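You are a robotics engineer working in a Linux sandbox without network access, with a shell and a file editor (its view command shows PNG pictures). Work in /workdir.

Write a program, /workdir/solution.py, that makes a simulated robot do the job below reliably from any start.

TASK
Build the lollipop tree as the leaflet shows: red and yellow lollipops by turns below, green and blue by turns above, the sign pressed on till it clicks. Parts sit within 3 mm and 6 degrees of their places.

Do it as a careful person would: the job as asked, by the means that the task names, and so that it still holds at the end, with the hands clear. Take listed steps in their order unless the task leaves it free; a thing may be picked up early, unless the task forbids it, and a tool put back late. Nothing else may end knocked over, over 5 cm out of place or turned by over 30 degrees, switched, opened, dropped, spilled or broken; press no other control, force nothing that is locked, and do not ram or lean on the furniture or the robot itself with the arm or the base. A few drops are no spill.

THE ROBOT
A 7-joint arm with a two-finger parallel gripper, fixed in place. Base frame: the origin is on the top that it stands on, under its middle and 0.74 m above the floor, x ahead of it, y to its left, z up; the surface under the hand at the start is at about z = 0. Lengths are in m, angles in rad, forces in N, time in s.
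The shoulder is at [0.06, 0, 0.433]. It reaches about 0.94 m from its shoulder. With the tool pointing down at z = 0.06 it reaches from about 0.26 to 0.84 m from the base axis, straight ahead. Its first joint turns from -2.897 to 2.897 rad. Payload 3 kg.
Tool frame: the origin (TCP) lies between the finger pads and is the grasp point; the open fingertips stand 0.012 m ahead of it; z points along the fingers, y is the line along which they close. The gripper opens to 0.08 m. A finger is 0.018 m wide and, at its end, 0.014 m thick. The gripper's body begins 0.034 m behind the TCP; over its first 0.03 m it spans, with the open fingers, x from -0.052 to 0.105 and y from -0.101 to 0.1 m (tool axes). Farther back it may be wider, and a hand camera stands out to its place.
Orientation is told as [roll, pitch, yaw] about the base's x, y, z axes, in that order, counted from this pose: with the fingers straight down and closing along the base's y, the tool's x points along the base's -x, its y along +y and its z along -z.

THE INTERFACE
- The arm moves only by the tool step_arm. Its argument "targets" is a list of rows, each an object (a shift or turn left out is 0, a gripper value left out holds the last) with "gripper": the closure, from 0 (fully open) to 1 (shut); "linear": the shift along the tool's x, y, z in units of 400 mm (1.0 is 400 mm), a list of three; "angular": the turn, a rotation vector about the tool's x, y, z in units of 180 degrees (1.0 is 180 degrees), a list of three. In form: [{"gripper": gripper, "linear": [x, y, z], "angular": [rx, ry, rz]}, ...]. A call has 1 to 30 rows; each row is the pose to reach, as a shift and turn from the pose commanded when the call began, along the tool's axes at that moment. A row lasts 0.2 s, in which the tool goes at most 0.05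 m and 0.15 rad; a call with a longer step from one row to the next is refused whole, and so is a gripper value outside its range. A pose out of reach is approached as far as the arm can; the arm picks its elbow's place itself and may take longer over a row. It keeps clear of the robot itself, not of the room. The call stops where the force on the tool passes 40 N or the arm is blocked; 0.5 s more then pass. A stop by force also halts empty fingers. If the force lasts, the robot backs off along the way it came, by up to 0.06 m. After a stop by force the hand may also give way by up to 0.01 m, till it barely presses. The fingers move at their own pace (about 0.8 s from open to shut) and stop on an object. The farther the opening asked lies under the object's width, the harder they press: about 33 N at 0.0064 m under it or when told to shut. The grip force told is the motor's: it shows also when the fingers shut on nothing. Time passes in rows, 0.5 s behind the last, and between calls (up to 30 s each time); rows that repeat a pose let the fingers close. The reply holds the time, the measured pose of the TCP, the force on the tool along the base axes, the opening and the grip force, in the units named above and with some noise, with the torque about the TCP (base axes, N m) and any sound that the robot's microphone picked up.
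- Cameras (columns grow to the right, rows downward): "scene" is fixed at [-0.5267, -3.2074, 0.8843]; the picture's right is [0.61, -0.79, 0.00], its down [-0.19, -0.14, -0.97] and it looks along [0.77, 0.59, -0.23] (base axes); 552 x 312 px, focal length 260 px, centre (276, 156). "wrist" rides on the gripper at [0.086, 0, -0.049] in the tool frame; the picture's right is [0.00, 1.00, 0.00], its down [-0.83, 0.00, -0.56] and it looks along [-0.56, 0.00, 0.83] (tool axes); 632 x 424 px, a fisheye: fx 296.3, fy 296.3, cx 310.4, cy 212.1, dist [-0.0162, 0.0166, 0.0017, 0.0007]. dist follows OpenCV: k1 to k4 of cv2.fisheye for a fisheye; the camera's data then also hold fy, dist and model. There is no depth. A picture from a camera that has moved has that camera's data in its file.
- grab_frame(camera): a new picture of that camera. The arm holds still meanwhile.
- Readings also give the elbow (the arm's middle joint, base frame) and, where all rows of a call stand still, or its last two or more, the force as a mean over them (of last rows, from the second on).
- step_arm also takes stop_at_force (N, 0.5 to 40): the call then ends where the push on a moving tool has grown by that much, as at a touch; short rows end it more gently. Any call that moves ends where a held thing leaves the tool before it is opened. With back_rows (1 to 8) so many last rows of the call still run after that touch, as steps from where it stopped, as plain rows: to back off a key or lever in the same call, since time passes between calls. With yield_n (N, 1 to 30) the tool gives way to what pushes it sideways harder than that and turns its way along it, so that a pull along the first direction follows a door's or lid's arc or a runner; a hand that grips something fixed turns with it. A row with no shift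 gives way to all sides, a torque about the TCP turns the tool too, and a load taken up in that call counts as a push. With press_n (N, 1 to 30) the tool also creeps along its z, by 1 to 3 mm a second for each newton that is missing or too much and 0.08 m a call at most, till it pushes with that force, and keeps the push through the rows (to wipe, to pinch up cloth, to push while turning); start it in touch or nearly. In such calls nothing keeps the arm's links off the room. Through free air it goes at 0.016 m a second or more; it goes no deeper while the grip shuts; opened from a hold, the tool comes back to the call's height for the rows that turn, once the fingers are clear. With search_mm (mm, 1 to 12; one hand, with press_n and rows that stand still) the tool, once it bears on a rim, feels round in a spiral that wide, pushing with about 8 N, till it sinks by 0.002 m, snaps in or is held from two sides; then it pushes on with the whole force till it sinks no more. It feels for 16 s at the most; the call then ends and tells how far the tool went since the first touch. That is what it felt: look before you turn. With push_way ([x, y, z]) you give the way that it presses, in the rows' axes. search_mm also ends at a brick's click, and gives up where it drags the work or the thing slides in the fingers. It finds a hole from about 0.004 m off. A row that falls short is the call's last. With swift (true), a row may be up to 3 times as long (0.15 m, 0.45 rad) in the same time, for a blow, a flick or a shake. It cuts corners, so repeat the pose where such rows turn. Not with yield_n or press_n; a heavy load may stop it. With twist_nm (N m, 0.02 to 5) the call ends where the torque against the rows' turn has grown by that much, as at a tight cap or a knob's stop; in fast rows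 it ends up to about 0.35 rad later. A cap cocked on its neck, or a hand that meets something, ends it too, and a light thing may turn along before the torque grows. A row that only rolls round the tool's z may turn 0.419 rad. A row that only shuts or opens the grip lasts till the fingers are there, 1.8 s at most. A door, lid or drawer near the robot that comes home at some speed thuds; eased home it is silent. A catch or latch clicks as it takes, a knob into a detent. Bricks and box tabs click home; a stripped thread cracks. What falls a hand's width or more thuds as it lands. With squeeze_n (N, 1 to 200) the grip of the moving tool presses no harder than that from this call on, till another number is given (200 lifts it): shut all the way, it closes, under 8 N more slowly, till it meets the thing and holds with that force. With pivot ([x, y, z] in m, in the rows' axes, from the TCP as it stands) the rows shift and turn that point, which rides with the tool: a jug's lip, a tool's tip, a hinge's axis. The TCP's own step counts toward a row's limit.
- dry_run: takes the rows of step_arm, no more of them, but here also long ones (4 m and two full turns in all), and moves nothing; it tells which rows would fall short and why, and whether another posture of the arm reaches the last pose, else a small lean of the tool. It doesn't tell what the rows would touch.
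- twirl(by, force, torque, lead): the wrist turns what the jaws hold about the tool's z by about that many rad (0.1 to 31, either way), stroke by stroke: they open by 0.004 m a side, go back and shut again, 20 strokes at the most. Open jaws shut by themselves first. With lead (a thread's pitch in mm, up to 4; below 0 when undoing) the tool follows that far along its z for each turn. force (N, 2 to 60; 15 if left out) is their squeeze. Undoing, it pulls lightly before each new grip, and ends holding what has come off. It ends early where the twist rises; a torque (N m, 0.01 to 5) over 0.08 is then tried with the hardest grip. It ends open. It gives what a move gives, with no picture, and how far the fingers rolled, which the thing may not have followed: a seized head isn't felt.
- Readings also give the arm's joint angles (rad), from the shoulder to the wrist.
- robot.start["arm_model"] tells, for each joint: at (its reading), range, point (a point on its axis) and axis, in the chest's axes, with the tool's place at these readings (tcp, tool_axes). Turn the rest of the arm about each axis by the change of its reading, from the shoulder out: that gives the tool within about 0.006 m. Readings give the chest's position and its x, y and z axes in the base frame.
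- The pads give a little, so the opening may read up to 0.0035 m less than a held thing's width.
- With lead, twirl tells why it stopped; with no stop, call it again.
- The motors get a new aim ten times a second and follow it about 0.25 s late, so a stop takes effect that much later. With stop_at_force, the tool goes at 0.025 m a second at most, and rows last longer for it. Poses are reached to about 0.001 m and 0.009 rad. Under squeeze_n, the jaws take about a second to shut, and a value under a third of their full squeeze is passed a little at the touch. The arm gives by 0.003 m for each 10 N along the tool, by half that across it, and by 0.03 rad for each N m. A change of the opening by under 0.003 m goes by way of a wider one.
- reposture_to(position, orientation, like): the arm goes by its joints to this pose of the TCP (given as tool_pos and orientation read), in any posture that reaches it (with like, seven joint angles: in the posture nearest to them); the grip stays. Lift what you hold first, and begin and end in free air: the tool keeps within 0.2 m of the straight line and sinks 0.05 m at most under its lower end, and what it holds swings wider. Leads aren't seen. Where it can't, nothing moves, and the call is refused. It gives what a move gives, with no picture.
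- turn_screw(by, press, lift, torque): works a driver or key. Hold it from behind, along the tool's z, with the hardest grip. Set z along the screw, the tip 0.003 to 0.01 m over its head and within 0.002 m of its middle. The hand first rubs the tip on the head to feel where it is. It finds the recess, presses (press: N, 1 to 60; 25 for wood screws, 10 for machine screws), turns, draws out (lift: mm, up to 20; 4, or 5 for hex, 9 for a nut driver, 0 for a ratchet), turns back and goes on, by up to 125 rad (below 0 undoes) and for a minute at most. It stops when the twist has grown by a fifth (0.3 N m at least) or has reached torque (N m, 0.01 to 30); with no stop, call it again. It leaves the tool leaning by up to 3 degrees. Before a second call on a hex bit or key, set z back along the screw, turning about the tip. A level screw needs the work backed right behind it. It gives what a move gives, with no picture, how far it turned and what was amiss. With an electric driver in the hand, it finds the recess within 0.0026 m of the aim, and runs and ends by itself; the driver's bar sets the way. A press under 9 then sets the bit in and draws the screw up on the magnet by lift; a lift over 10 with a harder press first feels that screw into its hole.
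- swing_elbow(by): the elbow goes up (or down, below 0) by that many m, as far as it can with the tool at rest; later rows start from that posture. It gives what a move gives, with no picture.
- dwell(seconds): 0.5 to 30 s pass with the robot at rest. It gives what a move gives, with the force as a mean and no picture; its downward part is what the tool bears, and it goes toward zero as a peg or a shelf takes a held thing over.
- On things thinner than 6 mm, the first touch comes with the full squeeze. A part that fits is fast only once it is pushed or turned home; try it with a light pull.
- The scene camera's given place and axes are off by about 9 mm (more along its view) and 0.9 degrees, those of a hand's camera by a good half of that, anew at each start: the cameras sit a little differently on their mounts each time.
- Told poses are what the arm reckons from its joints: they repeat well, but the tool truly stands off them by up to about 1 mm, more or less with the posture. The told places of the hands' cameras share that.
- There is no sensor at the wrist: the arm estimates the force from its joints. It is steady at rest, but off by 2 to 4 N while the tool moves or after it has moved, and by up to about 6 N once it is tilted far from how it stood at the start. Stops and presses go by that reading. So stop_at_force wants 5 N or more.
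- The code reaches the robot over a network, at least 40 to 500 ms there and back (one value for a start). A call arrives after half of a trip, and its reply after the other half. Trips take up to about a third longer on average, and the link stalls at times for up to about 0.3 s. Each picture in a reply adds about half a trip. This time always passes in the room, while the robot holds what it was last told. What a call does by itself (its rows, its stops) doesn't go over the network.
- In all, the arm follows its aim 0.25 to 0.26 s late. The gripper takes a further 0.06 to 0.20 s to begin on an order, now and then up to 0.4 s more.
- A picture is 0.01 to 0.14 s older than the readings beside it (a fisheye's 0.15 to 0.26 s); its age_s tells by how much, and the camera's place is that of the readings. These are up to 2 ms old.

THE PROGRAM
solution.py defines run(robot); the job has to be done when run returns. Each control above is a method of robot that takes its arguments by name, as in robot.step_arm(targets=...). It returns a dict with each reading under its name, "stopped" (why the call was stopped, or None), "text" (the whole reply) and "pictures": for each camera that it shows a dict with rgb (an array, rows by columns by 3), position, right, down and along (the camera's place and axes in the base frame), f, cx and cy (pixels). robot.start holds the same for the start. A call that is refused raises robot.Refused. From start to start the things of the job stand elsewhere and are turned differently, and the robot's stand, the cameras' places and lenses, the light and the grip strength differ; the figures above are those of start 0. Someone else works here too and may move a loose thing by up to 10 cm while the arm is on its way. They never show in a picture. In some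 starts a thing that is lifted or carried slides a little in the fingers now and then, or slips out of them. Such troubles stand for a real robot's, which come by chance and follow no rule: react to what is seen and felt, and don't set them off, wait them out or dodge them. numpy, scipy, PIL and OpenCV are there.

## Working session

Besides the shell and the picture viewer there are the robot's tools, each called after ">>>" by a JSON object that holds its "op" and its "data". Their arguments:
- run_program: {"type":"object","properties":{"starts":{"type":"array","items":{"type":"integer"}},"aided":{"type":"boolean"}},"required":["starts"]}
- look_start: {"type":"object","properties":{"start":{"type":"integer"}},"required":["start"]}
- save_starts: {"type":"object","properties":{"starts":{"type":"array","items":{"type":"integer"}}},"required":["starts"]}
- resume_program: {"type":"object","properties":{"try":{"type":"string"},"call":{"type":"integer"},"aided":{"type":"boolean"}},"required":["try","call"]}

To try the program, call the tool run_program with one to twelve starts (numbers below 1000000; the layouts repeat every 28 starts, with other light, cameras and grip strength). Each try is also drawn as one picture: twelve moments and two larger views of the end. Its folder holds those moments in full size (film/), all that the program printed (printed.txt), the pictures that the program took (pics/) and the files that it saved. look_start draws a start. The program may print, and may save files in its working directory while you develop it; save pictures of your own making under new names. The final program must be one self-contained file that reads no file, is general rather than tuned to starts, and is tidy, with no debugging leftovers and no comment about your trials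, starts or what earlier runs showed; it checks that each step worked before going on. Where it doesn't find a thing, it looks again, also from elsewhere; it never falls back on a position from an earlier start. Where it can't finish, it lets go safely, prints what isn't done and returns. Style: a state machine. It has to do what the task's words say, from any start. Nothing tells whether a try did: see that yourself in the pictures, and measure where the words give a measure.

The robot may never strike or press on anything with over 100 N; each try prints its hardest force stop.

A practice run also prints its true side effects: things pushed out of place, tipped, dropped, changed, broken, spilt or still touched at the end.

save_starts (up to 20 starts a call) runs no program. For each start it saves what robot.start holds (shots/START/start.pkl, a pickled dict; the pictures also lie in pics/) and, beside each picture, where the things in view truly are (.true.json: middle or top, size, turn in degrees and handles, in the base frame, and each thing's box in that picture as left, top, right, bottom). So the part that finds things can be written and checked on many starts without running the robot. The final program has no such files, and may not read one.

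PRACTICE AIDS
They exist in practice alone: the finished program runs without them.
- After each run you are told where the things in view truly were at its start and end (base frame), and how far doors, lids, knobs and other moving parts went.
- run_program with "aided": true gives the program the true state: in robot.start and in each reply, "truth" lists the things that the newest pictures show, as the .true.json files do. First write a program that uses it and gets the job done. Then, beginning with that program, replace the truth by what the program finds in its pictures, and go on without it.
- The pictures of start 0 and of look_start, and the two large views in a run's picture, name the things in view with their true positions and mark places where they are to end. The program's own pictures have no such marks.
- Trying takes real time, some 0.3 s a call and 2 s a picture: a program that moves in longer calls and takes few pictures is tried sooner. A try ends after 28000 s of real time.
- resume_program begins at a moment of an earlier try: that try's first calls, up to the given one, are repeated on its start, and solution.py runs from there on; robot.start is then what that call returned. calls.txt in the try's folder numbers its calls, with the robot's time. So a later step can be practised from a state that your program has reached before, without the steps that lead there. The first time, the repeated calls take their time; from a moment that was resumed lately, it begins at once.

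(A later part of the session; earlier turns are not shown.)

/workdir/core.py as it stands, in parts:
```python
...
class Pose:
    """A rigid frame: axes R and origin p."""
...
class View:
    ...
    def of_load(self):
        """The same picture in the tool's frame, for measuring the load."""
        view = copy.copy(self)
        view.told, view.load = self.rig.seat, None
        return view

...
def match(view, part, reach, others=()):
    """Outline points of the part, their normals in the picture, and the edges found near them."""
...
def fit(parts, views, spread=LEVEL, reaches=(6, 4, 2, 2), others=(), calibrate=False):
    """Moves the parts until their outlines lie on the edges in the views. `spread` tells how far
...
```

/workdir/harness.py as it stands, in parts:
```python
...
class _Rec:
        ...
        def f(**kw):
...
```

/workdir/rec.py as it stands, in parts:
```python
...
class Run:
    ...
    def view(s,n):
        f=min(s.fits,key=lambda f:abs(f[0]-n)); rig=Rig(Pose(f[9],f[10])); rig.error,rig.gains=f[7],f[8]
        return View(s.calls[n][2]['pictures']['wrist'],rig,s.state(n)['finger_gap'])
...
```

```bash
cd /workdir; grep -n "" runs/020_start3/log.txt | sed -n 260,480p | cut -c1-200
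```

```text
260:   call 298 reposture_to stopped: the held thing left the tool; the commanded pose is now the  heard: thud [-0.9, -0.2, 0.2]
261:   SETBACK The way to the tree was cut short. | the held thing left the tool; the commanded pose is now the measured o
262:[298] t=513 recover red lollipop
263:[299] t=514 survey red lollipop
264:[301] t=516 search red lollipop
265:   travel [0.27, 0.33, 0.41, 0.41]
266:   travel [0.41, 0.41, 0.41, 0.41]
267:   travel [0.41, 0.41, 0.41, 0.41]
268:   travel [0.41, 0.41, 0.41, 0.41]
269:   travel [0.41, 0.41, 0.33, 0.33]
270:   travel [0.33, 0.33, 0.33, 0.33]
271:   travel [0.33, 0.33, 0.33, 0.33]
272:   travel [0.33, 0.33, 0.33, 0.33]
273:[327] t=554 take_stock red lollipop
274:   fit@327 red lollipop x1 score 0.20 shift [-6.2, -2.4, -0.0] turn [0.0, -0.0, 0.0]
275:   fit@327 red lollipop x3 score 0.99 shift [-7.1, 9.0, -12.2] turn [14.9, -7.5, -1.9]
276:   fit@327 red lollipop x5 score 0.42 shift [-7.6, 12.2, -3.9] turn [8.7, -28.5, -45.5]
277:   loose [('red lo!', [240.5, 280.6, 15.8]), ('red lo', [671.1, -445.5, 89.0]), ('red lo', [267.0, -96.3, 89.0]), ('red lo', [190.2, -20.0, 89.0]), ('yellow', [219.1, -112.1, 89.0]), ('yellow', [6
278:[327] t=554 choose red lollipop
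279:   route red lollipop [240.5, 280.6, 15.8] (large tier 0.0) ( 4.71 (0.7 0.3)) 0.94 [ 1.36  0.29 -0.09  2.65 -1.03  0.83 -0.32] 4.3s
280:[327] t=554 approach red lollipop
281:   travel [0.33, 0.33, 0.33, 0.15]
282:   fit@333 red lollipop x1 score 0.99 shift [1.1, -4.9, -4.9] turn [0.5, 1.6, -0.1]
283:   fit@335 red lollipop x1 score 0.96 shift [0.7, -0.3, 5.9] turn [-3.9, -0.2, -0.4]
284:   fit@337 red lollipop x1 score 0.91 shift [0.1, 0.3, 0.5] turn [-0.2, -0.2, -1.0]
285:[337] t=590 grasp red lollipop
286:[340] t=595 gauge red lollipop
287:   fit@341 held red lollipop x1 score 0.89 shift [-0.0, -0.3, 0.5] turn [-0.3, 0.0, 0.1]
288:[341] t=595 carry red lollipop
289:   travel [0.15, 0.15, 0.2, 0.2]
290:   call 343 reposture_to stopped: the held thing left the tool; the commanded pose is now the  heard: None [-1.3, 1.4, -1.0]
291:   SETBACK The way to the tree was cut short. | the held thing left the tool; the commanded pose is now the measured o
292:[343] t=601 recover red lollipop
293:[344] t=602 survey red lollipop
294:[346] t=604 search red lollipop
295:   travel [0.23, 0.33, 0.41, 0.41]
296:   travel [0.41, 0.41, 0.41, 0.41]
297:   travel [0.41, 0.41, 0.41, 0.41]
298:   travel [0.41, 0.41, 0.41, 0.41]
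299:   travel [0.41, 0.41, 0.33, 0.33]
300:   travel [0.33, 0.33, 0.33, 0.33]
301:   travel [0.33, 0.33, 0.33, 0.33]
302:   travel [0.33, 0.33, 0.33, 0.33]
303:[372] t=643 take_stock red lollipop
304:   fit@372 red lollipop x2 score 0.03 shift [-3.1, -1.8, -1.6] turn [2.6, 3.3, -0.0]
305:   fit@372 red lollipop x3 score 0.12 shift [-6.5, -2.6, 0.0] turn [8.6, 12.8, 0.6]
306:   fit@372 red lollipop x2 score 0.13 shift [-0.2, -0.6, 2.3] turn [-0.0, 0.0, 0.0]
307:   fit@372 red lollipop x2 score 0.65 shift [-9.5, -3.2, -5.0] turn [-1.2, 0.7, -0.0]
308:   loose [('red lo', [671.3, -445.9, 89.0]), ('red lo!', [489.0, -92.8, 14.9]), ('red lo', [266.7, -96.1, 89.0]), ('red lo', [191.0, -20.0, 89.0]), ('yellow', [219.0, -111.8, 89.0]), ('yellow', [6
309:[372] t=643 choose red lollipop
310:   route red lollipop [489.0, -92.8, 14.9] (large tier 0.0) ( 4.71 (0.8 0.0)) 1.58 [-0.06  0.34 -0.01  2.58 -2.18  0.71 -0.24] 3.9s
311:[372] t=643 approach red lollipop
312:   travel [0.33, 0.33, 0.33, 0.14]
313:   fit@378 red lollipop x1 score 0.85 shift [-1.4, -1.4, 2.9] turn [-0.0, 0.0, 0.0]
314:   fit@380 red lollipop x1 score 0.74 shift [-0.1, 0.1, -0.2] turn [-0.0, -0.0, 0.1]
315:   fit@382 red lollipop x1 score 0.71 shift [0.0, -0.2, -0.8] turn [-0.1, -0.0, 0.0]
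316:[382] t=679 grasp red lollipop
317:[385] t=684 gauge red lollipop
318:   fit@386 held red lollipop x1 score 0.30 shift [0.2, 0.3, -0.1] turn [3.0, -0.6, -0.1]
319:   fit@386 held red lollipop x60 score 0.30 shift [-1.0, 0.5, 1.4] turn [-21.1, -2.6, 0.4]
320:[386] t=684 carry red lollipop
321:   travel [0.15, 0.15, 0.19, 0.19]
322:   route red lollipop [487.5, -94.3, 16.8] (large tier 0.0) 4.71 0.67 [ 0.14  0.23 -0.06  2.79 -2.26  1.11 -3.25] 6.9s
323:[388] t=691 align red lollipop
324:   fit@390 held red lollipop x1 score 0.31 shift [0.0, -0.1, -0.2] turn [4.2, 0.4, -0.0]
325:   fit@390 held red lollipop x60 score 0.38 shift [1.4, -4.0, -0.5] turn [14.7, -1.5, -0.5]
326:   fit@390 large tier x1 score 0.69 shift [-2.1, -0.7, -0.6] turn [-0.3, 0.5, -0.2]
327:   fit@390 large tier x4 score 0.69 shift [-2.1, -0.7, -0.6] turn [-0.3, 0.4, 22.3]
328:   fit@392 held red lollipop x1 score 0.36 shift [0.1, -0.4, -0.2] turn [5.0, -1.5, -0.1]
329:   fit@392 held red lollipop x60 score 0.39 shift [5.1, -3.3, -2.1] turn [-15.6, -5.4, 0.8]
330:   fit@392 large tier x1 score 0.82 shift [-0.4, 0.7, -1.1] turn [-0.4, 1.3, -0.1]
331:   fit@394 held red lollipop x1 score 0.36 shift [-0.1, -0.6, -0.1] turn [1.6, -1.3, -0.1]
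332:   fit@394 held red lollipop x60 score 0.42 shift [-5.5, 4.1, 2.2] turn [-7.1, 1.3, 0.0]
333:   fit@394 large tier x1 score 0.82 shift [0.1, -0.1, -1.0] turn [-0.5, 1.4, -0.1]
334:[395] t=700 plant red lollipop
335:   push -6.9
336:   SETBACK The stick did not meet the bottom of its socket. | 
337:[396] t=704 recover red lollipop
338:[397] t=707 regauge red lollipop
339:   travel [0.19, 0.19, 0.15, 0.15]
340:[400] t=714 gauge red lollipop
341:   fit@401 held red lollipop x1 score 0.32 shift [-0.0, -0.1, -0.1] turn [0.4, 0.1, 0.0]
342:   fit@401 held red lollipop x60 score 0.32 shift [-8.9, -2.4, 15.2] turn [0.3, -5.0, -0.0]
343:[401] t=714 carry red lollipop
344:   travel [0.15, 0.15, 0.19, 0.19]
345:   route red lollipop [487.5, -94.3, 16.8] (large tier 0.0) 4.01 0.86 [ 0.28  0.32 -0.08  2.59 -1.51  1.13 -3.14] 5.2s
346:[403] t=721 align red lollipop
347:   fit@405 held red lollipop x1 score 0.31 shift [-0.1, 0.1, -0.1] turn [-1.8, 1.9, -0.0]
348:   fit@405 held red lollipop x60 score 0.31 shift [-4.3, 3.1, 1.9] turn [3.7, 4.2, 0.2]
349:   fit@405 large tier x1 score 0.87 shift [1.2, 0.3, -0.3] turn [-0.3, 0.4, 0.3]
350:   fit@407 held red lollipop x1 score 0.27 shift [0.1, 0.2, -0.1] turn [0.2, 2.8, -0.0]
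351:   fit@407 held red lollipop x60 score 0.34 shift [-5.5, 3.6, 2.5] turn [-8.6, 4.9, -0.1]
352:   fit@407 large tier x1 score 0.75 shift [0.0, -0.5, -0.4] turn [-0.3, 0.5, -0.2]
353:   fit@407 large tier x4 score 0.75 shift [0.0, -0.5, -0.4] turn [-0.4, 0.4, 22.3]
354:[408] t=728 plant red lollipop
355:   push -7.4
356:   SETBACK The stick did not meet the bottom of its socket. | 
357:[409] t=732 recover red lollipop
358:[410] t=735 lay_down red lollipop
359:   travel [0.19, 0.39, 0.39, 0.15]
360:   call 417 step_arm stopped: stopped in row 6: the force on the tool changed by as much a heard: None [-1.2, -0.1, 1.3]
361:[419] t=762 survey red lollipop
362:[421] t=764 search red lollipop
363:   travel [0.15, 0.33, 0.33, 0.33]
364:   travel [0.33, 0.33, 0.33, 0.33]
365:   travel [0.33, 0.33, 0.33, 0.33]
366:   travel [0.33, 0.33, 0.41, 0.41]
367:   travel [0.41, 0.41, 0.41, 0.41]
368:   travel [0.41, 0.41, 0.41, 0.41]
369:   travel [0.41, 0.41, 0.41, 0.41]
370:   travel [0.41, 0.41, 0.33, 0.33]
371:   travel [0.33, 0.33, 0.33, 0.33]
372:   travel [0.33, 0.33, 0.33, 0.33]
373:   travel [0.33, 0.33, 0.33, 0.33]
374:[456] t=813 take_stock red lollipop
375:   loose [('red lo!', [448.5, -310.9, 17.1]), ('red lo', [268.3, -95.9, 89.0]), ('red lo', [671.6, -445.4, 89.0]), ('red lo', [190.5, -19.4, 89.0]), ('yellow', [648.1, -490.2, 89.0]), ('yellow', [
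376:[456] t=813 choose red lollipop
377:   route red lollipop [448.5, -310.9, 17.1] (large tier 0.0) ( 4.89 (1.0 -0.3)) 0.2 [-0.47  0.45 -0.15  2.3  -0.6   0.54 -1.15] 4.6s
378:[456] t=813 approach red lollipop
379:   travel [0.33, 0.33, 0.33, 0.15]
380:   fit@462 red lollipop x1 score 0.95 shift [0.1, -0.5, -1.2] turn [1.9, 0.4, 0.0]
381:   fit@464 red lollipop x1 score 0.96 shift [0.3, 0.7, -0.8] turn [1.0, 0.4, 0.3]
382:   fit@466 red lollipop x1 score 0.94 shift [0.0, -0.1, 0.3] turn [-0.1, 0.1, 0.7]
383:[466] t=856 grasp red lollipop
384:[469] t=861 gauge red lollipop
385:   fit@470 held red lollipop x1 score 0.70 shift [0.0, 0.9, -0.2] turn [2.2, 1.0, 0.1]
386:   fit@470 held red lollipop x60 score 0.71 shift [0.9, 0.9, -0.3] turn [8.0, 3.3, -2.3]
387:[470] t=861 carry red lollipop
388:   travel [0.15, 0.39, 0.39, 0.19]
389:   REFUSED reposture_to it found no way there; nothing moved
390:   SETBACK The way to the tree was cut short. | it found no way there; nothing moved
391:[472] t=864 recover red lollipop
392:[473] t=866 regauge red lollipop
393:   travel [0.42, 0.42, 0.15, 0.15]
394:[475] t=869 gauge red lollipop
395:   fit@476 held red lollipop x1 score 0.70 shift [-0.0, 0.1, -0.0] turn [0.6, 0.3, 0.2]
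396:   fit@476 held red lollipop x60 score 0.70 shift [1.2, 0.1, -0.2] turn [5.9, 2.3, -2.2]
397:[476] t=869 carry red lollipop
398:   travel [0.15, 0.39, 0.39, 0.19]
399:   route red lollipop [448.9, -310.7, 15.4] (large tier 0.0) 3.49 1.37 [ 0.23  0.49 -0.03  2.29 -0.99  1.38 -3.45] 5.7s
400:[479] t=878 align red lollipop
401:   fit@481 held red lollipop x1 score 0.44 shift [-0.0, 0.1, 0.4] turn [-2.9, -1.0, 0.1]
402:   fit@481 held red lollipop x60 score 0.53 shift [-5.0, 0.6, 2.9] turn [-11.7, -3.8, 2.6]
403:   fit@481 large tier x1 score 0.69 shift [1.5, 5.2, -0.4] turn [1.9, 1.1, -4.5]
404:   fit@481 large tier x4 score 0.69 shift [1.5, 5.2, -0.4] turn [1.7, 1.4, 18.0]
405:   fit@483 held red lollipop x1 score 0.47 shift [-0.0, 0.0, 0.4] turn [-1.9, -2.2, 0.1]
406:   fit@483 held red lollipop x60 score 0.49 shift [-8.6, -4.2, 8.1] turn [-12.3, -3.7, 5.2]
407:   fit@483 large tier x1 score 0.71 shift [-1.9, -5.7, -0.8] turn [-0.2, 0.9, 5.2]
408:   fit@483 large tier x4 score 0.71 shift [-1.9, -5.7, -0.8] turn [-0.4, 0.8, 27.7]
409:   fit@485 held red lollipop x1 score 0.46 shift [0.0, 0.0, 0.4] turn [-2.1, -1.9, 0.1]
410:   fit@485 held red lollipop x60 score 0.47 shift [1.1, -3.9, 1.1] turn [-25.3, -6.6, 2.7]
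411:   fit@485 large tier x1 score 0.73 shift [0.1, -0.8, -0.5] turn [-0.4, 0.6, -0.1]
412:   fit@485 large tier x4 score 0.73 shift [0.1, -0.8, -0.5] turn [-0.5, 0.5, 22.4]
413:   fit@487 held red lollipop x1 score 0.43 shift [0.1, -0.1, 0.5] turn [-3.2, -1.2, 0.0]
414:   fit@487 held red lollipop x60 score 0.38 shift [0.0, -2.3, 1.1] turn [-17.0, -2.6, 4.8]
415:   fit@487 large tier x1 score 0.74 shift [-0.1, 0.2, -0.5] turn [-0.3, 0.6, -0.0]
416:   fit@487 large tier x4 score 0.74 shift [-0.1, 0.2, -0.5] turn [-0.5, 0.5, 22.5]
417:[488] t=890 plant red lollipop
418:   call 489 step_arm stopped: stopped in row 19: the force on the tool changed by as much  heard: None [-3.2, -0.8, -0.4]
419:   push -3.5
420:   SETBACK The stick did not meet the bottom of its socket. | stopped in row 19: the force on the tool changed by as much as was ask
421:[489] t=894 recover red lollipop
422:[490] t=898 survey red lollipop
423:[491] t=898 search red lollipop
424:   travel [0.19, 0.33, 0.48, 0.48]
425:   travel [0.48, 0.48, 0.48, 0.48]
426:   travel [0.48, 0.48, 0.48, 0.48]
427:   travel [0.48, 0.48, 0.48, 0.48]
428:   travel [0.48, 0.48, 0.4, 0.4]
429:   travel [0.4, 0.4, 0.4, 0.4]
430:   travel [0.4, 0.4, 0.4, 0.4]
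431:   travel [0.4, 0.4, 0.4, 0.4]
432:[517] t=938 take_stock red lollipop
433:   loose [('red lo', [267.8, -96.0, 89.0]), ('red lo', [190.1, -19.7, 89.0]), ('red lo', [671.7, -445.3, 89.0]), ('yellow', [648.2, -490.4, 89.0]), ('yellow', [252.1, -50.6, 89.0]), ('yellow', [21
434:[517] t=938 regauge red lollipop
435:   travel [0.4, 0.4, 0.21, 0.15]
436:[521] t=961 gauge red lollipop
437:   fit@522 held red lollipop x1 score 0.68 shift [0.1, 0.2, 0.2] turn [-0.4, -0.5, 0.2]
438:   fit@522 held red lollipop x60 score 0.68 shift [0.3, 0.3, 0.2] turn [-0.7, -0.6, 0.2]
439:[522] t=961 carry red lollipop
440:   travel [0.15, 0.39, 0.39, 0.19]
441:   route red lollipop [448.9, -310.7, 15.4] (large tier 0.0) 4.19 1.76 [ 0.39  0.44 -0.1   2.52 -1.51  1.33 -3.48] 5.9s
442:[525] t=971 align red lollipop
443:   fit@527 held red lollipop x1 score 0.27 shift [0.8, -1.3, 1.7] turn [1.1, -3.8, 0.2]
444:   fit@527 held red lollipop x60 score 0.37 shift [-10.3, -3.3, 14.7] turn [-14.6, -12.1, 6.3]
445:   fit@527 large tier x1 score 0.74 shift [-2.1, -0.3, -0.6] turn [-0.1, 0.3, 0.0]
446:   fit@527 large tier x4 score 0.74 shift [-2.1, -0.3, -0.6] turn [-0.2, 0.3, 22.5]
447:   fit@529 held red lollipop x1 score 0.35 shift [0.9, -1.8, 1.6] turn [-1.3, -5.1, 0.3]
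448:   fit@529 held red lollipop x60 score 0.41 shift [-5.8, 3.8, 1.3] turn [-0.8, -0.1, -2.6]
449:   fit@529 large tier x1 score 0.71 shift [0.3, -0.1, -0.8] turn [-0.2, 0.6, -0.0]
450:   fit@529 large tier x4 score 0.71 shift [0.3, -0.1, -0.8] turn [-0.3, 0.6, 22.5]
451:   fit@531 held red lollipop x1 score 0.34 shift [1.4, -1.5, 1.8] turn [4.9, -2.7, 0.4]
452:   fit@531 held red lollipop x60 score 0.46 shift [-5.7, -4.6, 7.9] turn [3.2, -6.1, -2.9]
453:   fit@531 large tier x1 score 0.71 shift [-0.0, 0.1, -0.9] turn [-0.2, 0.7, 0.0]
454:   fit@531 large tier x4 score 0.71 shift [-0.0, 0.1, -0.9] turn [-0.3, 0.6, 22.5]
455:[532] t=980 plant red lollipop
456:   call 533 step_arm stopped: stopped in row 18: the force on the tool changed by as much  heard: None [-4.7, 0.8, 1.5]
457:   push -4.8
458:   SETBACK The stick did not meet the bottom of its socket. | stopped in row 18: the force on the tool changed by as much as was ask
459:[533] t=984 recover red lollipop
460:[534] t=987 regauge red lollipop
461:   travel [0.19, 0.39, 0.39, 0.15]
462:[538] t=997 gauge red lollipop
463:   fit@539 held red lollipop x1 score 0.34 shift [0.8, 0.0, 1.5] turn [1.9, -2.8, 0.2]
464:   fit@539 held red lollipop x60 score 0.41 shift [3.6, 0.8, 0.3] turn [13.1, -0.5, -5.3]
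465:[539] t=997 carry red lollipop
466:   travel [0.15, 0.39, 0.39, 0.19]
467:   REFUSED reposture_to it found no way there; nothing moved
468:   SETBACK The way to the tree was cut short. | it found no way there; nothing moved
469:[542] t=1003 recover red lollipop
470:[543] t=1004 finish red lollipop
471:   travel [0.48, 0.48, 0.21, 0.15]
```

```bash
cd /workdir; python3 rec.py 020s3 3 0.8 - 102 102r 106 205 211 211r
```

```text
(no output)
```

View /workdir/tmp/m1.png

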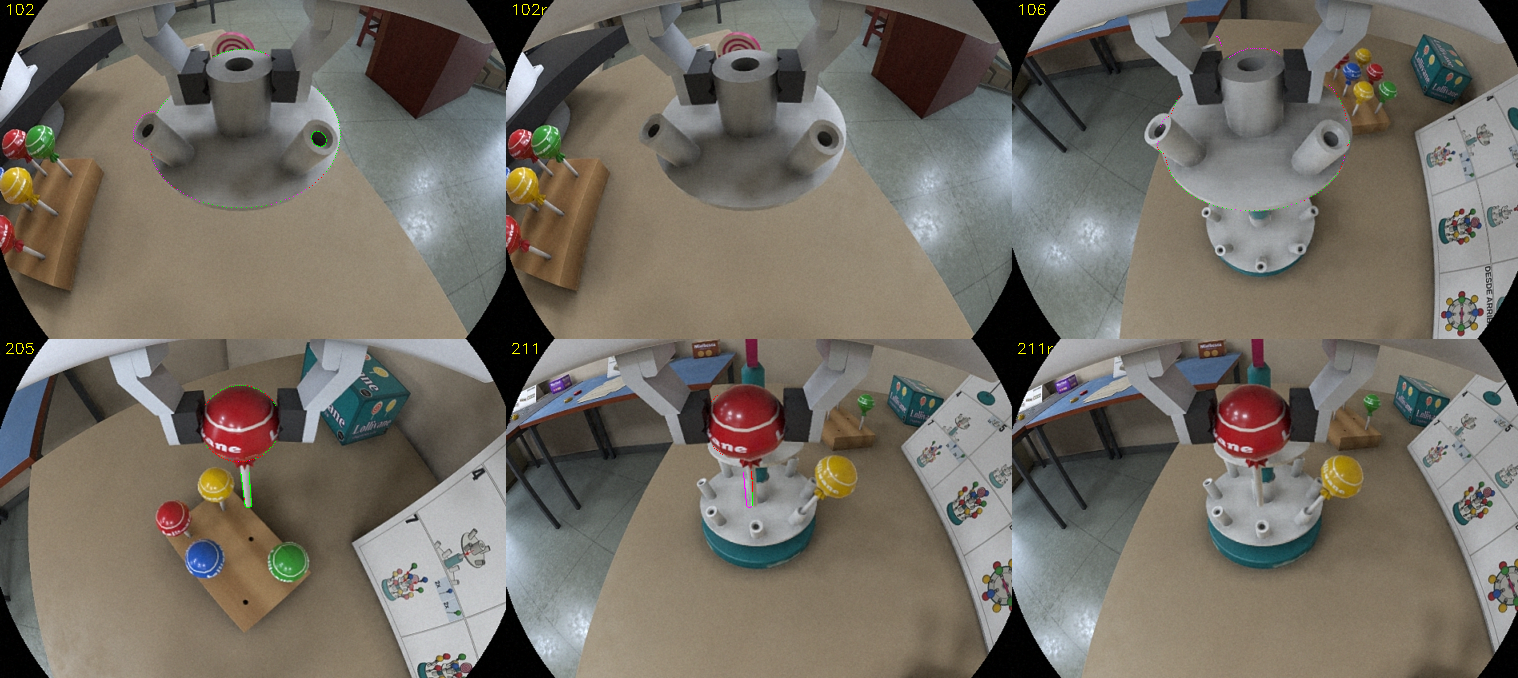

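```bash
cd /workdir; python3 rec.py 020s3 4 1.2 160,0,320,280 268r 274r 281r 287r 294r 341 382 386 390 401 470 481
```

```text
(no output)
```

View /workdir/tmp/m1.png

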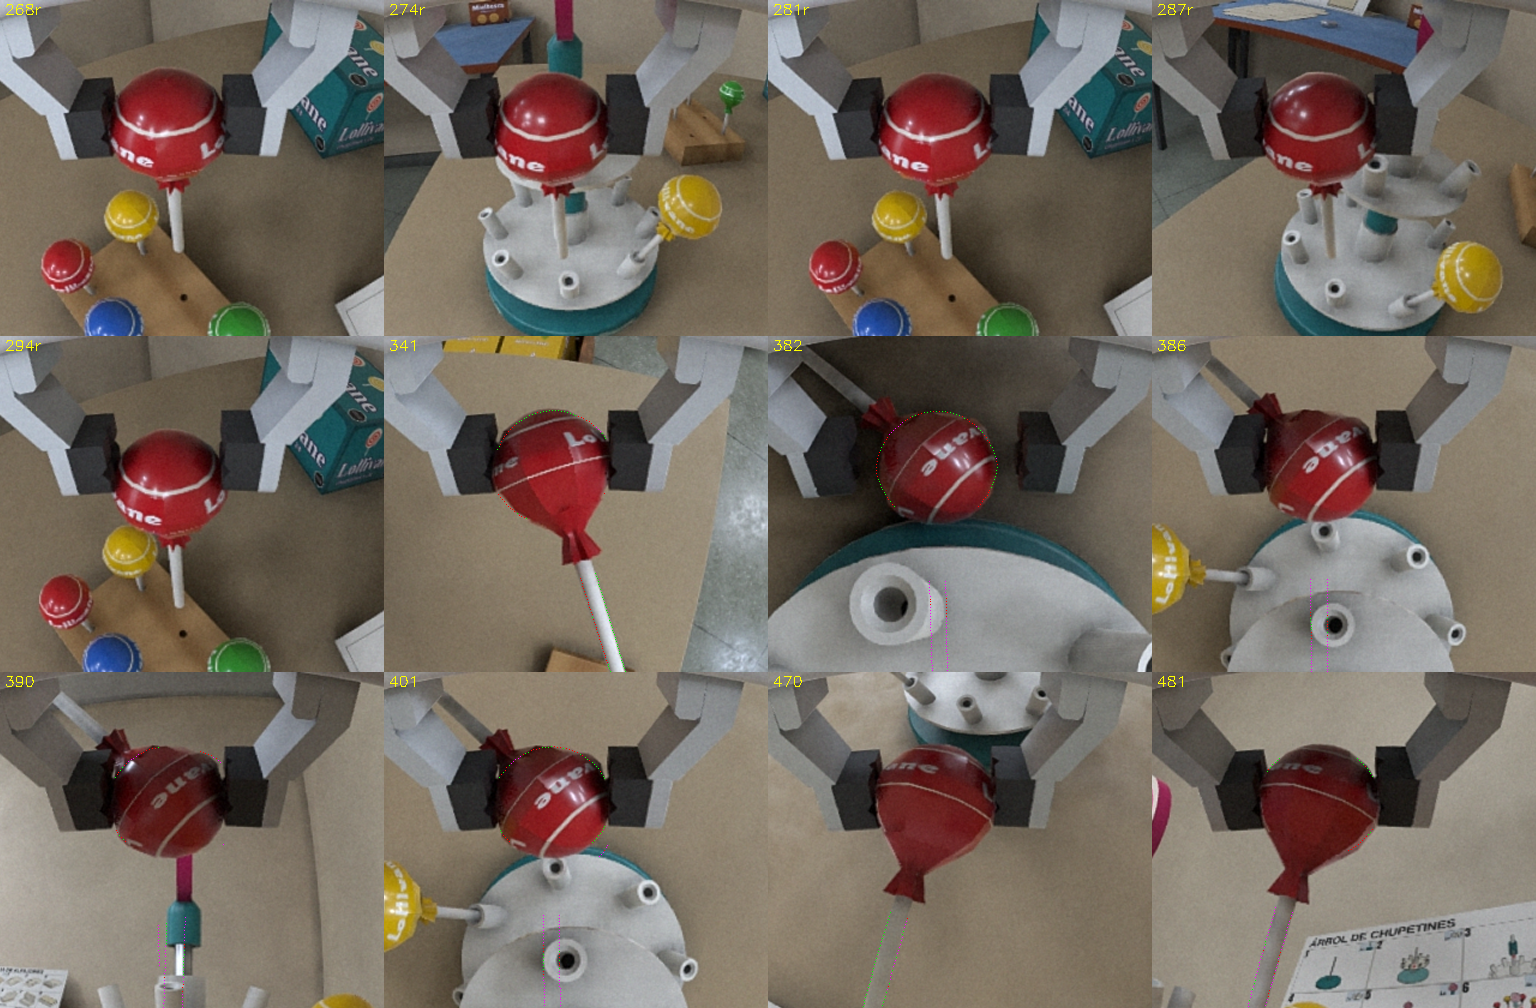

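```bash
cd /workdir; for d in runs/*; do n=$(grep -c "\] t=.* grasp" $d/log.txt 2>/dev/null); l=$(grep -h "left the tool" $d/log.txt $d/printed.txt 2>/dev/null | grep -v SETBACK | cut -c1-40 | tr '\n' ';'); echo "$d grasps=$n $l"; done
```

```text
runs/002_start1 grasps= 
runs/004_start0 grasps= 
runs/005_start2 grasps= 
runs/006_start2 grasps= 
runs/007_start2 grasps= 
runs/008_start0 grasps=0 
runs/008_start1 grasps=0 
runs/008_start10 grasps=0 
runs/008_start11 grasps=0 
runs/008_start15 grasps=0 
runs/008_start18 grasps=0 
runs/008_start21 grasps=0 
runs/008_start27 grasps=0 
runs/008_start3 grasps=0 
runs/008_start6 grasps=0 
runs/009_start2 grasps=0 
runs/010_start2 grasps=1 
runs/011_start2 grasps=1 
runs/012_start15 grasps= 
runs/013_start2 grasps=2 
runs/014_start2 grasps= 
runs/015_start2 grasps= 
runs/016_start2 grasps= 
runs/017_start2 grasps=6 
runs/018_start0 grasps=5 
runs/018_start1 grasps=4 
runs/018_start15 grasps=3    call 91 step_arm stopped: stopped in ;
runs/018_start6 grasps=16 
runs/019_start3 grasps=2 
runs/019_start6 grasps=2 
runs/020_start3 grasps=9    call 298 reposture_to stopped: the he;   call 343 reposture_to stopped: the he;
runs/020_start6 grasps=16 
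```

```bash
cd /workdir; grep -E "SETBACK|push|route|call |twist" runs/020_start6/log.txt | cut -c1-150 | awk '/slid in the/{c++; next} {if(c) print "   slid x" c; c=0; print}' | grep -v "route.*lollipop.*tier [0-9.]*) [0-9]" | tail -100
```

```text
   route sign [667.1, 571.4, 12.0]  ( 3.14 (0.45 0.0)) 0.04 [ 0.64  1.1   0.13  1.1   0.31  0.64 -0.97] 0.9s
   route sign [666.5, 571.2, 12.3]  4.71 0.0 [ 0.91  0.32  0.02  1.98  0.18  1.26 -2.81] 3.7s
   call 150 step_arm stopped: stopped in row 15: the force on the tool changed by as much  heard: snap [0.8, -1.7, 0.4]
   push 0.9
   route yellow lollipop [471.1, 631.0, 89.0] (large tier 5.0) ( 0.17 (-0.2 0.0)) 0.32 [0.94 1.03 0.04 0.99 0.12 1.26 0.75] 3.5s
   slid x1
   slid x1
   slid x1
   slid x1
   call 258 step_arm stopped: stopped in row 18: the force on the tool changed by as much  heard: None [0.7, -1.1, -0.3]
   push 0.7
   twist -0.2
   route red lollipop [508.6, 595.9, 89.0] (large tier 4.0) ( 4.01 (-0.2 0.0)) 0.32 [ 0.93  0.78 -0.    1.54 -0.01  0.62 -3.08] 3.0s
   slid x1
   slid x1
   slid x1
   slid x1
   slid x1
   slid x1
   slid x1
   call 426 step_arm stopped: stopped in row 18: the force on the tool changed by as much  heard: None [0.8, -1.6, 1.5]
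   push -0.6
   twist -0.6
   route yellow lollipop [538.5, 632.6, 89.0] (large tier 3.0) ( 3.14 (-0.2 0.0)) 0.32 [ 0.99  1.   -0.05  1.12 -0.15  0.92 -2.1 ] 2.6s
   slid x1
   slid x1
   slid x1
   slid x1
   slid x1
   slid x1
   slid x1
   call 606 step_arm stopped: stopped in row 17: the force on the tool changed by as much  heard: None [0.6, 0.0, 1.9]
   push 1.2
   twist 0.2
   route red lollipop [22.0, 331.3, 89.0] (large tier 6.0) ( 1.75 (-0.3 0.0)) 0.35 [ 1.69 -0.02  0.    2.73 -0.02  0.74 -0.03] 6.1s
   slid x1
   call 644 step_arm stopped: stopped in row 18: the force on the tool changed by as much  heard: None [3.2, -1.8, -0.7]
   push -1.1
   twist -1.9
   route red lollipop [533.9, 702.1, 89.0] (large tier 2.0) ( 3.32 (-0.38 -0.15)) 1.14 [ 1.05  1.1  -0.08  1.02 -0.19  0.67 -2.14] 14.2s
   slid x1
   slid x1
   slid x1
   slid x1
   slid x1
   slid x1
   slid x1
   call 794 step_arm stopped: stopped in row 18: the force on the tool changed by as much  heard: None [1.2, 0.4, 3.0]
   push -0.2
   twist 0.7
   route yellow lollipop [87.2, 351.0, 89.0] (large tier 7.0) ( 4.89 (0.2 0.0)) 0.38 [ 1.51 -0.02 -0.    2.75 -0.08  0.62 -3.31] 5.2s
   slid x1
   call 836 step_arm stopped: stopped in row 19: the force on the tool changed by as much  heard: None [0.9, -2.2, 2.8]
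   push -0.5
   twist 0.1
   route red lollipop [44.6, 265.6, 89.0] (large tier 0.0) ( 1.92 (-0.3 0.0)) 1.32 [ 1.65 -0.19  0.01  2.94 -0.12  0.69 -0.16] 9.3s
   call 865 step_arm stopped: stopped in row 19: the force on the tool changed by as much  heard: None [2.7, -1.0, 2.2]
   push -0.8
   twist 1.2
   route yellow lollipop [-1.4, 288.1, 89.0] (large tier 1.0) ( 4.89 (0.4 0.0)) 0.46 [ 1.78 -0.07 -0.    2.78  0.02  0.83 -3.12] 7.7s
   slid x1
   slid x1
   slid x1
   slid x1
   call 973 step_arm stopped: stopped in row 17: the force on the tool changed by as much  heard: None [4.6, 1.3, 4.0]
   push 0.2
   twist 2.0
   route green lollipop [43.7, 374.5, 89.0] (small tier 1.0) ( 1.57 (-0.2 0.0)) 0.32 [1.61 0.03 0.   2.67 0.01 0.64 0.03] 5.2s
   slid x1
   slid x1
   slid x1
   slid x1
   slid x1
   slid x1
   slid x1
   call 1104 step_arm stopped: stopped in row 19: the force on the tool changed by as much  heard: None [2.4, -1.4, 2.4]
   push -2.6
   twist -1.3
   route blue lollipop [502.3, 665.7, 89.0] (small tier 2.0) ( 4.19 (-0.2 0.0)) 0.32 [ 0.98  0.96  0.    1.2   0.01  0.78 -3.21] 4.3s
   slid x1
   call 1146 step_arm stopped: stopped in row 18: the force on the tool changed by as much  heard: None [2.5, -1.9, 2.1]
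   push -0.0
   twist -3.4
   route blue lollipop [64.6, 308.7, 89.0] (small tier 0.0) ( 4.71 (0.4 0.0)) 0.36 [ 1.56 -0.03  0.    2.73 -0.01  0.84 -3.15] 11.3s
   call 1172 step_arm stopped: stopped in row 19: the force on the tool changed by as much  heard: None [2.8, 3.0, 1.9]
   push 0.9
   twist 4.0
   route green lollipop [571.4, 668.7, 89.0] (small tier 3.0) ( 0.87 (0.4 0.0)) 0.32 [ 0.93  1.05 -0.01  1.12 -0.02  0.57  0.07] 5.5s
   slid x1
   slid x1
   slid x1
   slid x1
   slid x1
   slid x1
   slid x1
   push -7.2
   SETBACK The stick did not meet the bottom of its socket. | 
   push -6.8
   SETBACK The stick did not meet the bottom of its socket. | 
   call 1336 step_arm stopped:  heard: thud [1.3, -2.1, 2.6]
```

```bash
cd /workdir; awk '/^\[11[7-9][0-9]\]|^\[12[0-9][0-9]\]|^\[13[0-9][0-9]\]/{p=1} p' runs/020_start6/log.txt | cut -c1-170 | grep -v "travel \[" | sed -n '1,22p;100,170p'
```

```text
[1171] t=1899 plant blue lollipop
   call 1172 step_arm stopped: stopped in row 19: the force on the tool changed by as much  heard: None [2.8, 3.0, 1.9]
   push 0.9
   fit@1173 small tier x1 score 0.90 shift [-0.1, -0.7, 0.0] turn [-1.1, -0.5, -1.5]
   twist 4.0
[1174] t=1905 release blue lollipop
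[1176] t=1908 check blue lollipop
   fit@1177 small tier x1 score 0.72 shift [0.4, 1.2, -0.3] turn [-2.0, 0.2, -0.2]
   fit@1177 small tier x8 score 0.64 shift [0.3, 1.6, -0.2] turn [-2.4, -0.3, 44.9]
[1177] t=1908 choose blue lollipop
   route green lollipop [571.4, 668.7, 89.0] (small tier 3.0) ( 0.87 (0.4 0.0)) 0.32 [ 0.93  1.05 -0.01  1.12 -0.02  0.57  0.07] 5.5s
[1177] t=1908 approach green lollipop
   fit@1184 green lollipop x1 score 0.75 shift [-0.7, 2.0, -0.1] turn [-0.2, -0.4, -0.0]
   fit@1186 green lollipop x1 score 0.71 shift [0.4, 0.5, 0.3] turn [0.0, -0.2, -0.3]
   fit@1188 green lollipop x1 score 0.71 shift [0.2, 0.4, 0.0] turn [0.3, -0.2, 0.1]
[1188] t=1931 grasp green lollipop
[1191] t=1936 gauge green lollipop
   fit@1192 held green lollipop x1 score 0.61 shift [0.1, 0.2, 0.2] turn [0.3, 0.0, -0.2]
   fit@1192 held green lollipop x60 score 0.65 shift [-2.1, -0.3, 1.4] turn [21.6, -20.4, -0.2]
[1192] t=1936 carry green lollipop
   route green lollipop [571.3, 671.6, 89.2] (small tier 3.0) 2.27 0.01 [ 0.82  0.75  0.04  1.34  0.2   1.72 -2.82] 4.0s
[1194] t=1942 align green lollipop
   fit@1306 held green lollipop x60 score 0.64 shift [0.7, 0.3, -0.1] turn [0.4, -0.6, 0.1]
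[1306] t=2140 carry green lollipop
   route green lollipop [571.3, 671.6, 89.2] (small tier 3.0) 1.75 1.13 [ 0.93  0.46 -0.    1.81 -0.02  1.11 -2.21] 3.4s
[1307] t=2146 align green lollipop
   fit@1309 held green lollipop x1 score 0.83 shift [0.8, 0.4, -0.3] turn [-11.1, 12.1, 0.1]
   fit@1309 small tier x1 score 0.83 shift [0.3, 0.1, 0.2] turn [-0.8, 0.0, -0.0]
   fit@1311 held green lollipop x1 score 0.78 shift [0.4, 0.3, -0.0] turn [-5.5, 7.3, 0.1]
   fit@1311 small tier x1 score 0.79 shift [0.3, 0.2, 0.1] turn [-0.9, -0.2, 0.2]
   fit@1311 small tier x8 score 0.80 shift [0.3, 0.2, 0.2] turn [-0.8, -0.5, 45.1]
[1312] t=2151 plant green lollipop
   push -7.2
   SETBACK The stick did not meet the bottom of its socket. | 
[1313] t=2155 recover green lollipop
[1314] t=2158 regauge green lollipop
[1316] t=2163 gauge green lollipop
   fit@1317 held green lollipop x1 score 0.59 shift [0.0, -0.0, 0.2] turn [1.3, -1.3, -0.1]
   fit@1317 held green lollipop x60 score 0.66 shift [0.7, 0.2, 0.3] turn [0.4, -0.6, 0.1]
[1317] t=2163 carry green lollipop
   route green lollipop [571.3, 671.6, 89.2] (small tier 3.0) 1.57 1.22 [ 0.95  0.45 -0.01  1.82 -0.06  1.11 -2.01] 3.0s
[1318] t=2168 align green lollipop
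   fit@1320 held green lollipop x1 score 0.74 shift [0.5, 0.2, -0.5] turn [-6.5, 8.5, 0.2]
   fit@1320 held green lollipop x60 score 0.90 shift [3.0, 0.8, -1.8] turn [-16.7, 16.6, 0.5]
   fit@1320 small tier x1 score 0.73 shift [-0.3, -0.4, 0.3] turn [-0.9, -0.6, -0.5]
   fit@1320 small tier x8 score 0.73 shift [-0.3, -0.4, 0.3] turn [-0.6, -0.9, 44.5]
   fit@1322 held green lollipop x1 score 0.74 shift [0.4, 0.5, -0.2] turn [-5.9, 7.4, 0.1]
   fit@1322 held green lollipop x60 score 0.91 shift [2.3, 0.9, -1.2] turn [-14.6, 14.5, 0.4]
   fit@1322 small tier x1 score 0.76 shift [0.0, 0.1, 0.1] turn [-0.9, -0.3, 0.5]
   fit@1322 small tier x8 score 0.76 shift [0.0, 0.1, 0.1] turn [-0.8, -0.6, 45.5]
   fit@1324 held green lollipop x1 score 0.83 shift [0.6, 0.4, -0.3] turn [-8.6, 10.0, 0.1]
   fit@1324 small tier x1 score 0.71 shift [-0.5, -0.0, 0.2] turn [-0.4, -0.8, -0.2]
   fit@1324 small tier x8 score 0.71 shift [-0.5, -0.0, 0.2] turn [-0.1, -0.9, 44.8]
   fit@1326 held green lollipop x1 score 0.82 shift [0.6, 0.6, -0.3] turn [-8.7, 9.9, 0.2]
   fit@1326 small tier x1 score 0.74 shift [0.1, 0.2, 0.3] turn [-0.7, -0.6, 0.0]
   fit@1326 small tier x8 score 0.74 shift [0.2, 0.2, 0.3] turn [-0.5, -0.8, 45.0]
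[1327] t=2178 plant green lollipop
   push -6.8
   SETBACK The stick did not meet the bottom of its socket. | 
[1328] t=2182 recover green lollipop
[1329] t=2185 lay_down green lollipop
   call 1336 step_arm stopped:  heard: thud [1.3, -2.1, 2.6]
[1337] t=2206 survey green lollipop
[1339] t=2207 search green lollipop
[1377] t=2258 take_stock green lollipop
   loose [] foot [341.7, 433.7, 0.0] err [3.6, 5.6, 8.9, -1.9, -5.4, -0.3] stack [0, 28, -111, 119, 29] filled 11 leaflet 330 spots 8 24.0s
[1377] t=2258 choose green lollipop
[1377] t=2258 search green lollipop
[1397] t=2308 take_stock green lollipop
   loose [] foot [341.7, 433.7, 0.0] err [3.6, 5.6, 8.9, -1.9, -5.4, -0.3] stack [0, 29, -111, 119, 29] filled 11 leaflet 330 spots 8 28.8s
[1397] t=2308 choose green lollipop
[1397] t=2308 search green lollipop
[1397] t=2308 finish green lollipop
```

```bash
cd /workdir; python3 rec.py 020s6 4 1.2 160,0,320,280 1188 1192 1192r 1196r 1309r 1317r 1320 1326r; grep -A3 "^\[1329\]" runs/020_start6/log.txt; python3 - <<'E'
from rec import *
R=Run('020s6')
for n in range(1328,1339):
    c=R.calls[n]; s=c[2]
    if isinstance(s,dict) and 'tool_pos' in s: print(n,c[0],np.round(s['tool_pos'],3),np.round(s['orientation'],2),round(s['finger_gap'],4),s.get('heard'),s['stopped'])
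E
```

```text
[1329] t=2185 lay_down green lollipop
   travel [0.28, 0.28, 0.27, 0.21]
   call 1336 step_arm stopped:  heard: thud [1.3, -2.1, 2.6]
[1337] t=2206 survey green lollipop
1328 step_arm [0.4  0.46 0.2 ] [ 0.23 -0.05  2.97] 0.03 None None
1329 step_arm [0.42 0.48 0.28] [ 0.24 -0.05  2.97] 0.03 None None
1330 reposture_to [ 0.61 -0.13  0.18] [0.18 0.02 1.87] 0.03 None None
1331 reposture_to [ 0.1  -0.55  0.17] [0.1  0.3  0.77] 0.03 None None
1332 reposture_to [-0.45 -0.21  0.27] [ 0.    0.75 -0.35] 0.03 None None
1333 reposture_to [-0.45 -0.2   0.21] [ 0.    0.75 -0.35] 0.03 None None
1334 step_arm [-0.45 -0.2   0.09] [ 0.    0.75 -0.35] 0.03 None None
1335 step_arm [-0.45 -0.2   0.08] [ 0.    0.75 -0.35] 0.03 None None
1336 step_arm [-0.45 -0.2   0.08] [ 0.    0.75 -0.35] 0.041 thud None
1337 step_arm [-0.45 -0.2   0.2 ] [ 0.    0.75 -0.35] 0.041 None None
1338 step_arm [-0.45 -0.2   0.2 ] [ 0.    0.75 -0.35] 0.08 None None
```

View /workdir/tmp/m1.png

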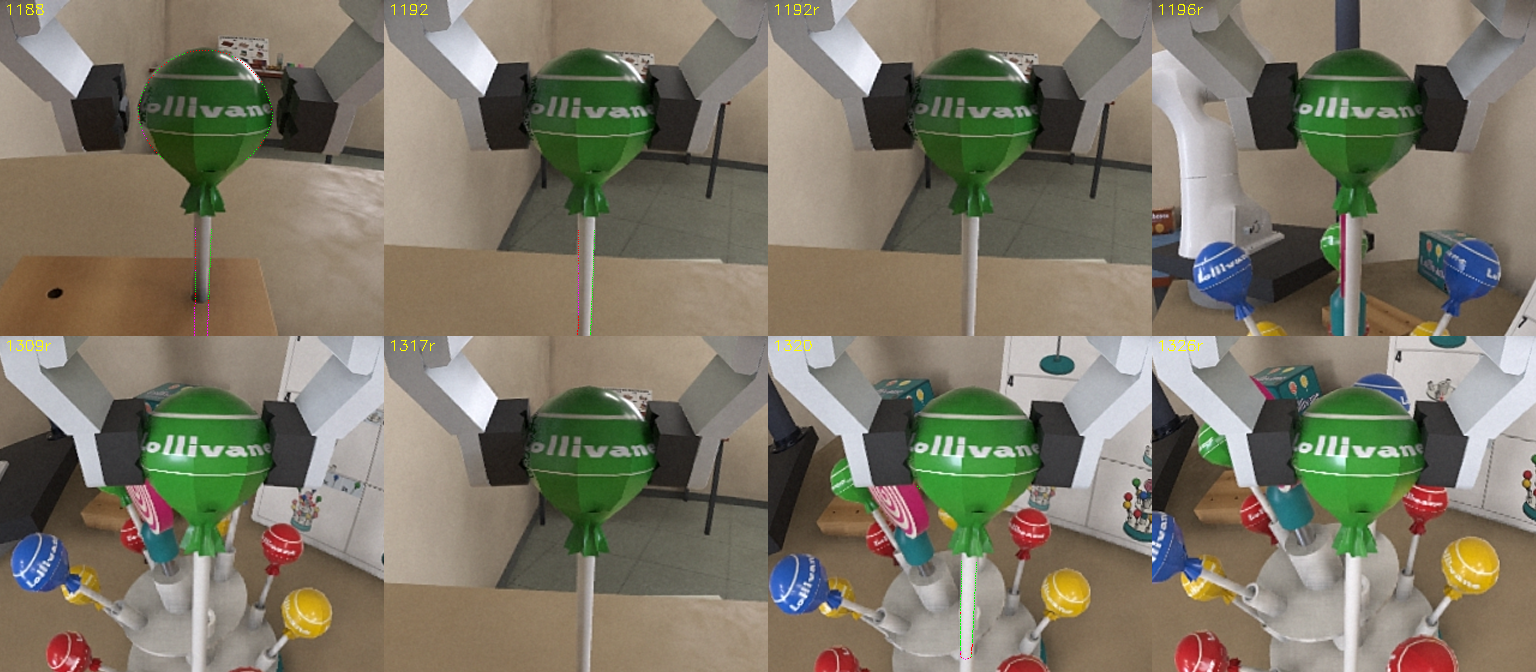

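```bash
cd /workdir; cat dev.py show.py ed.py snap.py
cat > t_held.py <<'E'
# builds tmp/held.pk: (tag, shape name, view (of load), true pose, kind)
from rec import *
import re
out=[]
for r in sys.argv[1:]:
    R=Run(r); log=open(R.dir+'/log.txt').read().split('\n'); state=None; truth=None; first=False; seen=set()
    for line in log:
        m=re.match(r'\[(\d+)\] t=\d+ (\w+)',line)
        if m:
            state=m.group(2)
            if state=='grasp': first=True
            if state=='plant': truth=None
        m=re.match(r'\s+fit@(\d+) held (.*?) x1 ',line)
        if m:
            n=int(m.group(1)); f=[f for f in R.fits if f[0]==n and f[1]==m.group(2)+'*'][0]
            if first: truth=Pose(f[4],f[5]); k=0
            if truth is not None and k<4:
                out.append((f'{r}:{n}',m.group(2),R.view(n).of_load(),truth,'first' if first else state)); k+=1
            first=False
for o in out: o[2].light=None
pickle.dump([(a,b,dict(rgb=v.rgb.astype(np.uint8),told=(v.told.R,v.told.p),err=v.rig.error,gains=v.rig.gains,focal=v.focal,centre=v.centre,dist=v.dist,hand=v.hand),(t.R,t.p),k) for a,b,v,t,k in out],open('tmp/held.pk','wb'))
print(len(out))
E
python3 t_held.py 020s6 020s3 019s3 019s6; grep -c held runs/018*/log.txt
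```

```text
import pickle,glob,json,numpy as np,cv2
import show
def truth_of(s):
    T={}
    for f in sorted(glob.glob(f'data/s{s}/*.pkl')):
        for t in pickle.load(open(f,'rb')).get('truth',[]): T[(t['name'],tuple(t['centre']))]=t
    return list(T.values())
STARTS=[0,1,3,6,10,11,15,18,21,27]
from core import *
def tool_of(d): return Pose(Rotation.from_euler('xyz',d['orientation']).as_matrix()@TOOL_DOWN,d['tool_pos'])
def load_views(pattern,rig=None):
    ds=[pickle.load(open(f,'rb')) for f in sorted(glob.glob(pattern))]
    if rig is None:
        seats=[tool_of(d).inverse()@told_pose(d['pictures']['wrist']) for d in ds]
        rig=Rig(Pose(Rotation.from_matrix([s.R for s in seats]).mean().as_matrix(),np.mean([s.p for s in seats],0)))
    vs=[View(d['pictures']['wrist'],rig,d['finger_gap']) for d in ds]
    for v,d in zip(vs,ds): v.d=d
    return vs
def draw(v,parts,others=(),sc=2,size=None):
    im=cv2.resize(v.rgb[:,:,::-1].astype(np.uint8),None,fx=sc,fy=sc,interpolation=cv2.INTER_CUBIC); allp=[]
    for p in parts:
        pts,n,_,off,s=match(v,p,2,[o for o in others if o is not p])
        for q,x,st in zip(v.project(pts),off,s):
            cv2.circle(im,tuple(np.round(q*sc+(sc-1)/2).astype(int)),1 if sc>2 else 0,(0,255,0) if abs(x)<1 and st>5 else (0,0,255) if st>5 else (255,0,255),-1); allp.append(q)
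    if size:
        c=(np.max(allp,0)+np.min(allp,0))/2*sc if allp else v.centre*sc
        return show.crop(im,c[0],c[1],size,size,1)
    return np.ascontiguousarray(im[::-1,::-1])
import pickle,cv2,numpy as np,sys,glob
def load(f):
    if f.endswith('.png'): return cv2.imread(f)
    d=pickle.load(open(f,'rb'))
    if 'pictures' in d: d=d['pictures']['wrist']
    return np.ascontiguousarray(d['rgb'][:,:,::-1])
def grid(ims,cols,out='tmp/m1.png'):
    ims=list(ims)
    while len(ims)%cols: ims.append(np.zeros_like(ims[0]))
    cv2.imwrite(out,np.vstack([np.hstack(ims[r:r+cols]) for r in range(0,len(ims),cols)]))
def crop(im,cx,cy,w,h,sc,flip=True,label=''):
    c=cv2.getRectSubPix(im,(w,h),(float(cx),float(cy)))
    if flip: c=c[::-1,::-1]
    c=cv2.resize(c,None,fx=sc,fy=sc,interpolation=cv2.INTER_CUBIC)
    cv2.putText(c,label,(4,14),0,0.5,(0,255,255),1)
    return c
if __name__=='__main__':
    cols,cx,cy,w,h=map(int,sys.argv[1:6]); sc=float(sys.argv[6])
    grid([crop(load(f),cx,cy,w,h,sc,label=f.split('/')[-1]) for f in sys.argv[7:]],cols)
def sub(f,*pairs):
    s=open(f).read()
    for a,b in zip(pairs[::2],pairs[1::2]):
        assert a in s,(f,a); s=s.replace(a,b)
    open(f,'w').write(s)
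from rec import *
import io,core
SHX=dict(SH,block=BLOCK_PIECE)
def snaps(R):
    out=[]
    with open(R.dir+'/states.pkl','rb') as f:
        while True:
            try: out.append(pickle.load(f))
            except Exception: return out
def job_of(b):
    job=Job.__new__(Job); u=pickle.Unpickler(io.BytesIO(b))
    u.persistent_load=lambda k:{'shape':lambda:SHX[k[1]],'robot':lambda:None,'grip':lambda:(list(GRIPS.values())+list(LYING_GRIPS.values()))[k[1]],'none':lambda:None,'class':lambda:getattr(core,k[1]),'job':lambda:job}[k[0]]()
    job.__dict__.update(u.load()); return job
def job_at(R,n,name=None): return job_of([s for s in snaps(R) if s[0]==n and name in (None,s[1])][0][2])
104
runs/018_start0/log.txt:0
runs/018_start1/log.txt:0
runs/018_start15/log.txt:1
runs/018_start6/log.txt:0
```

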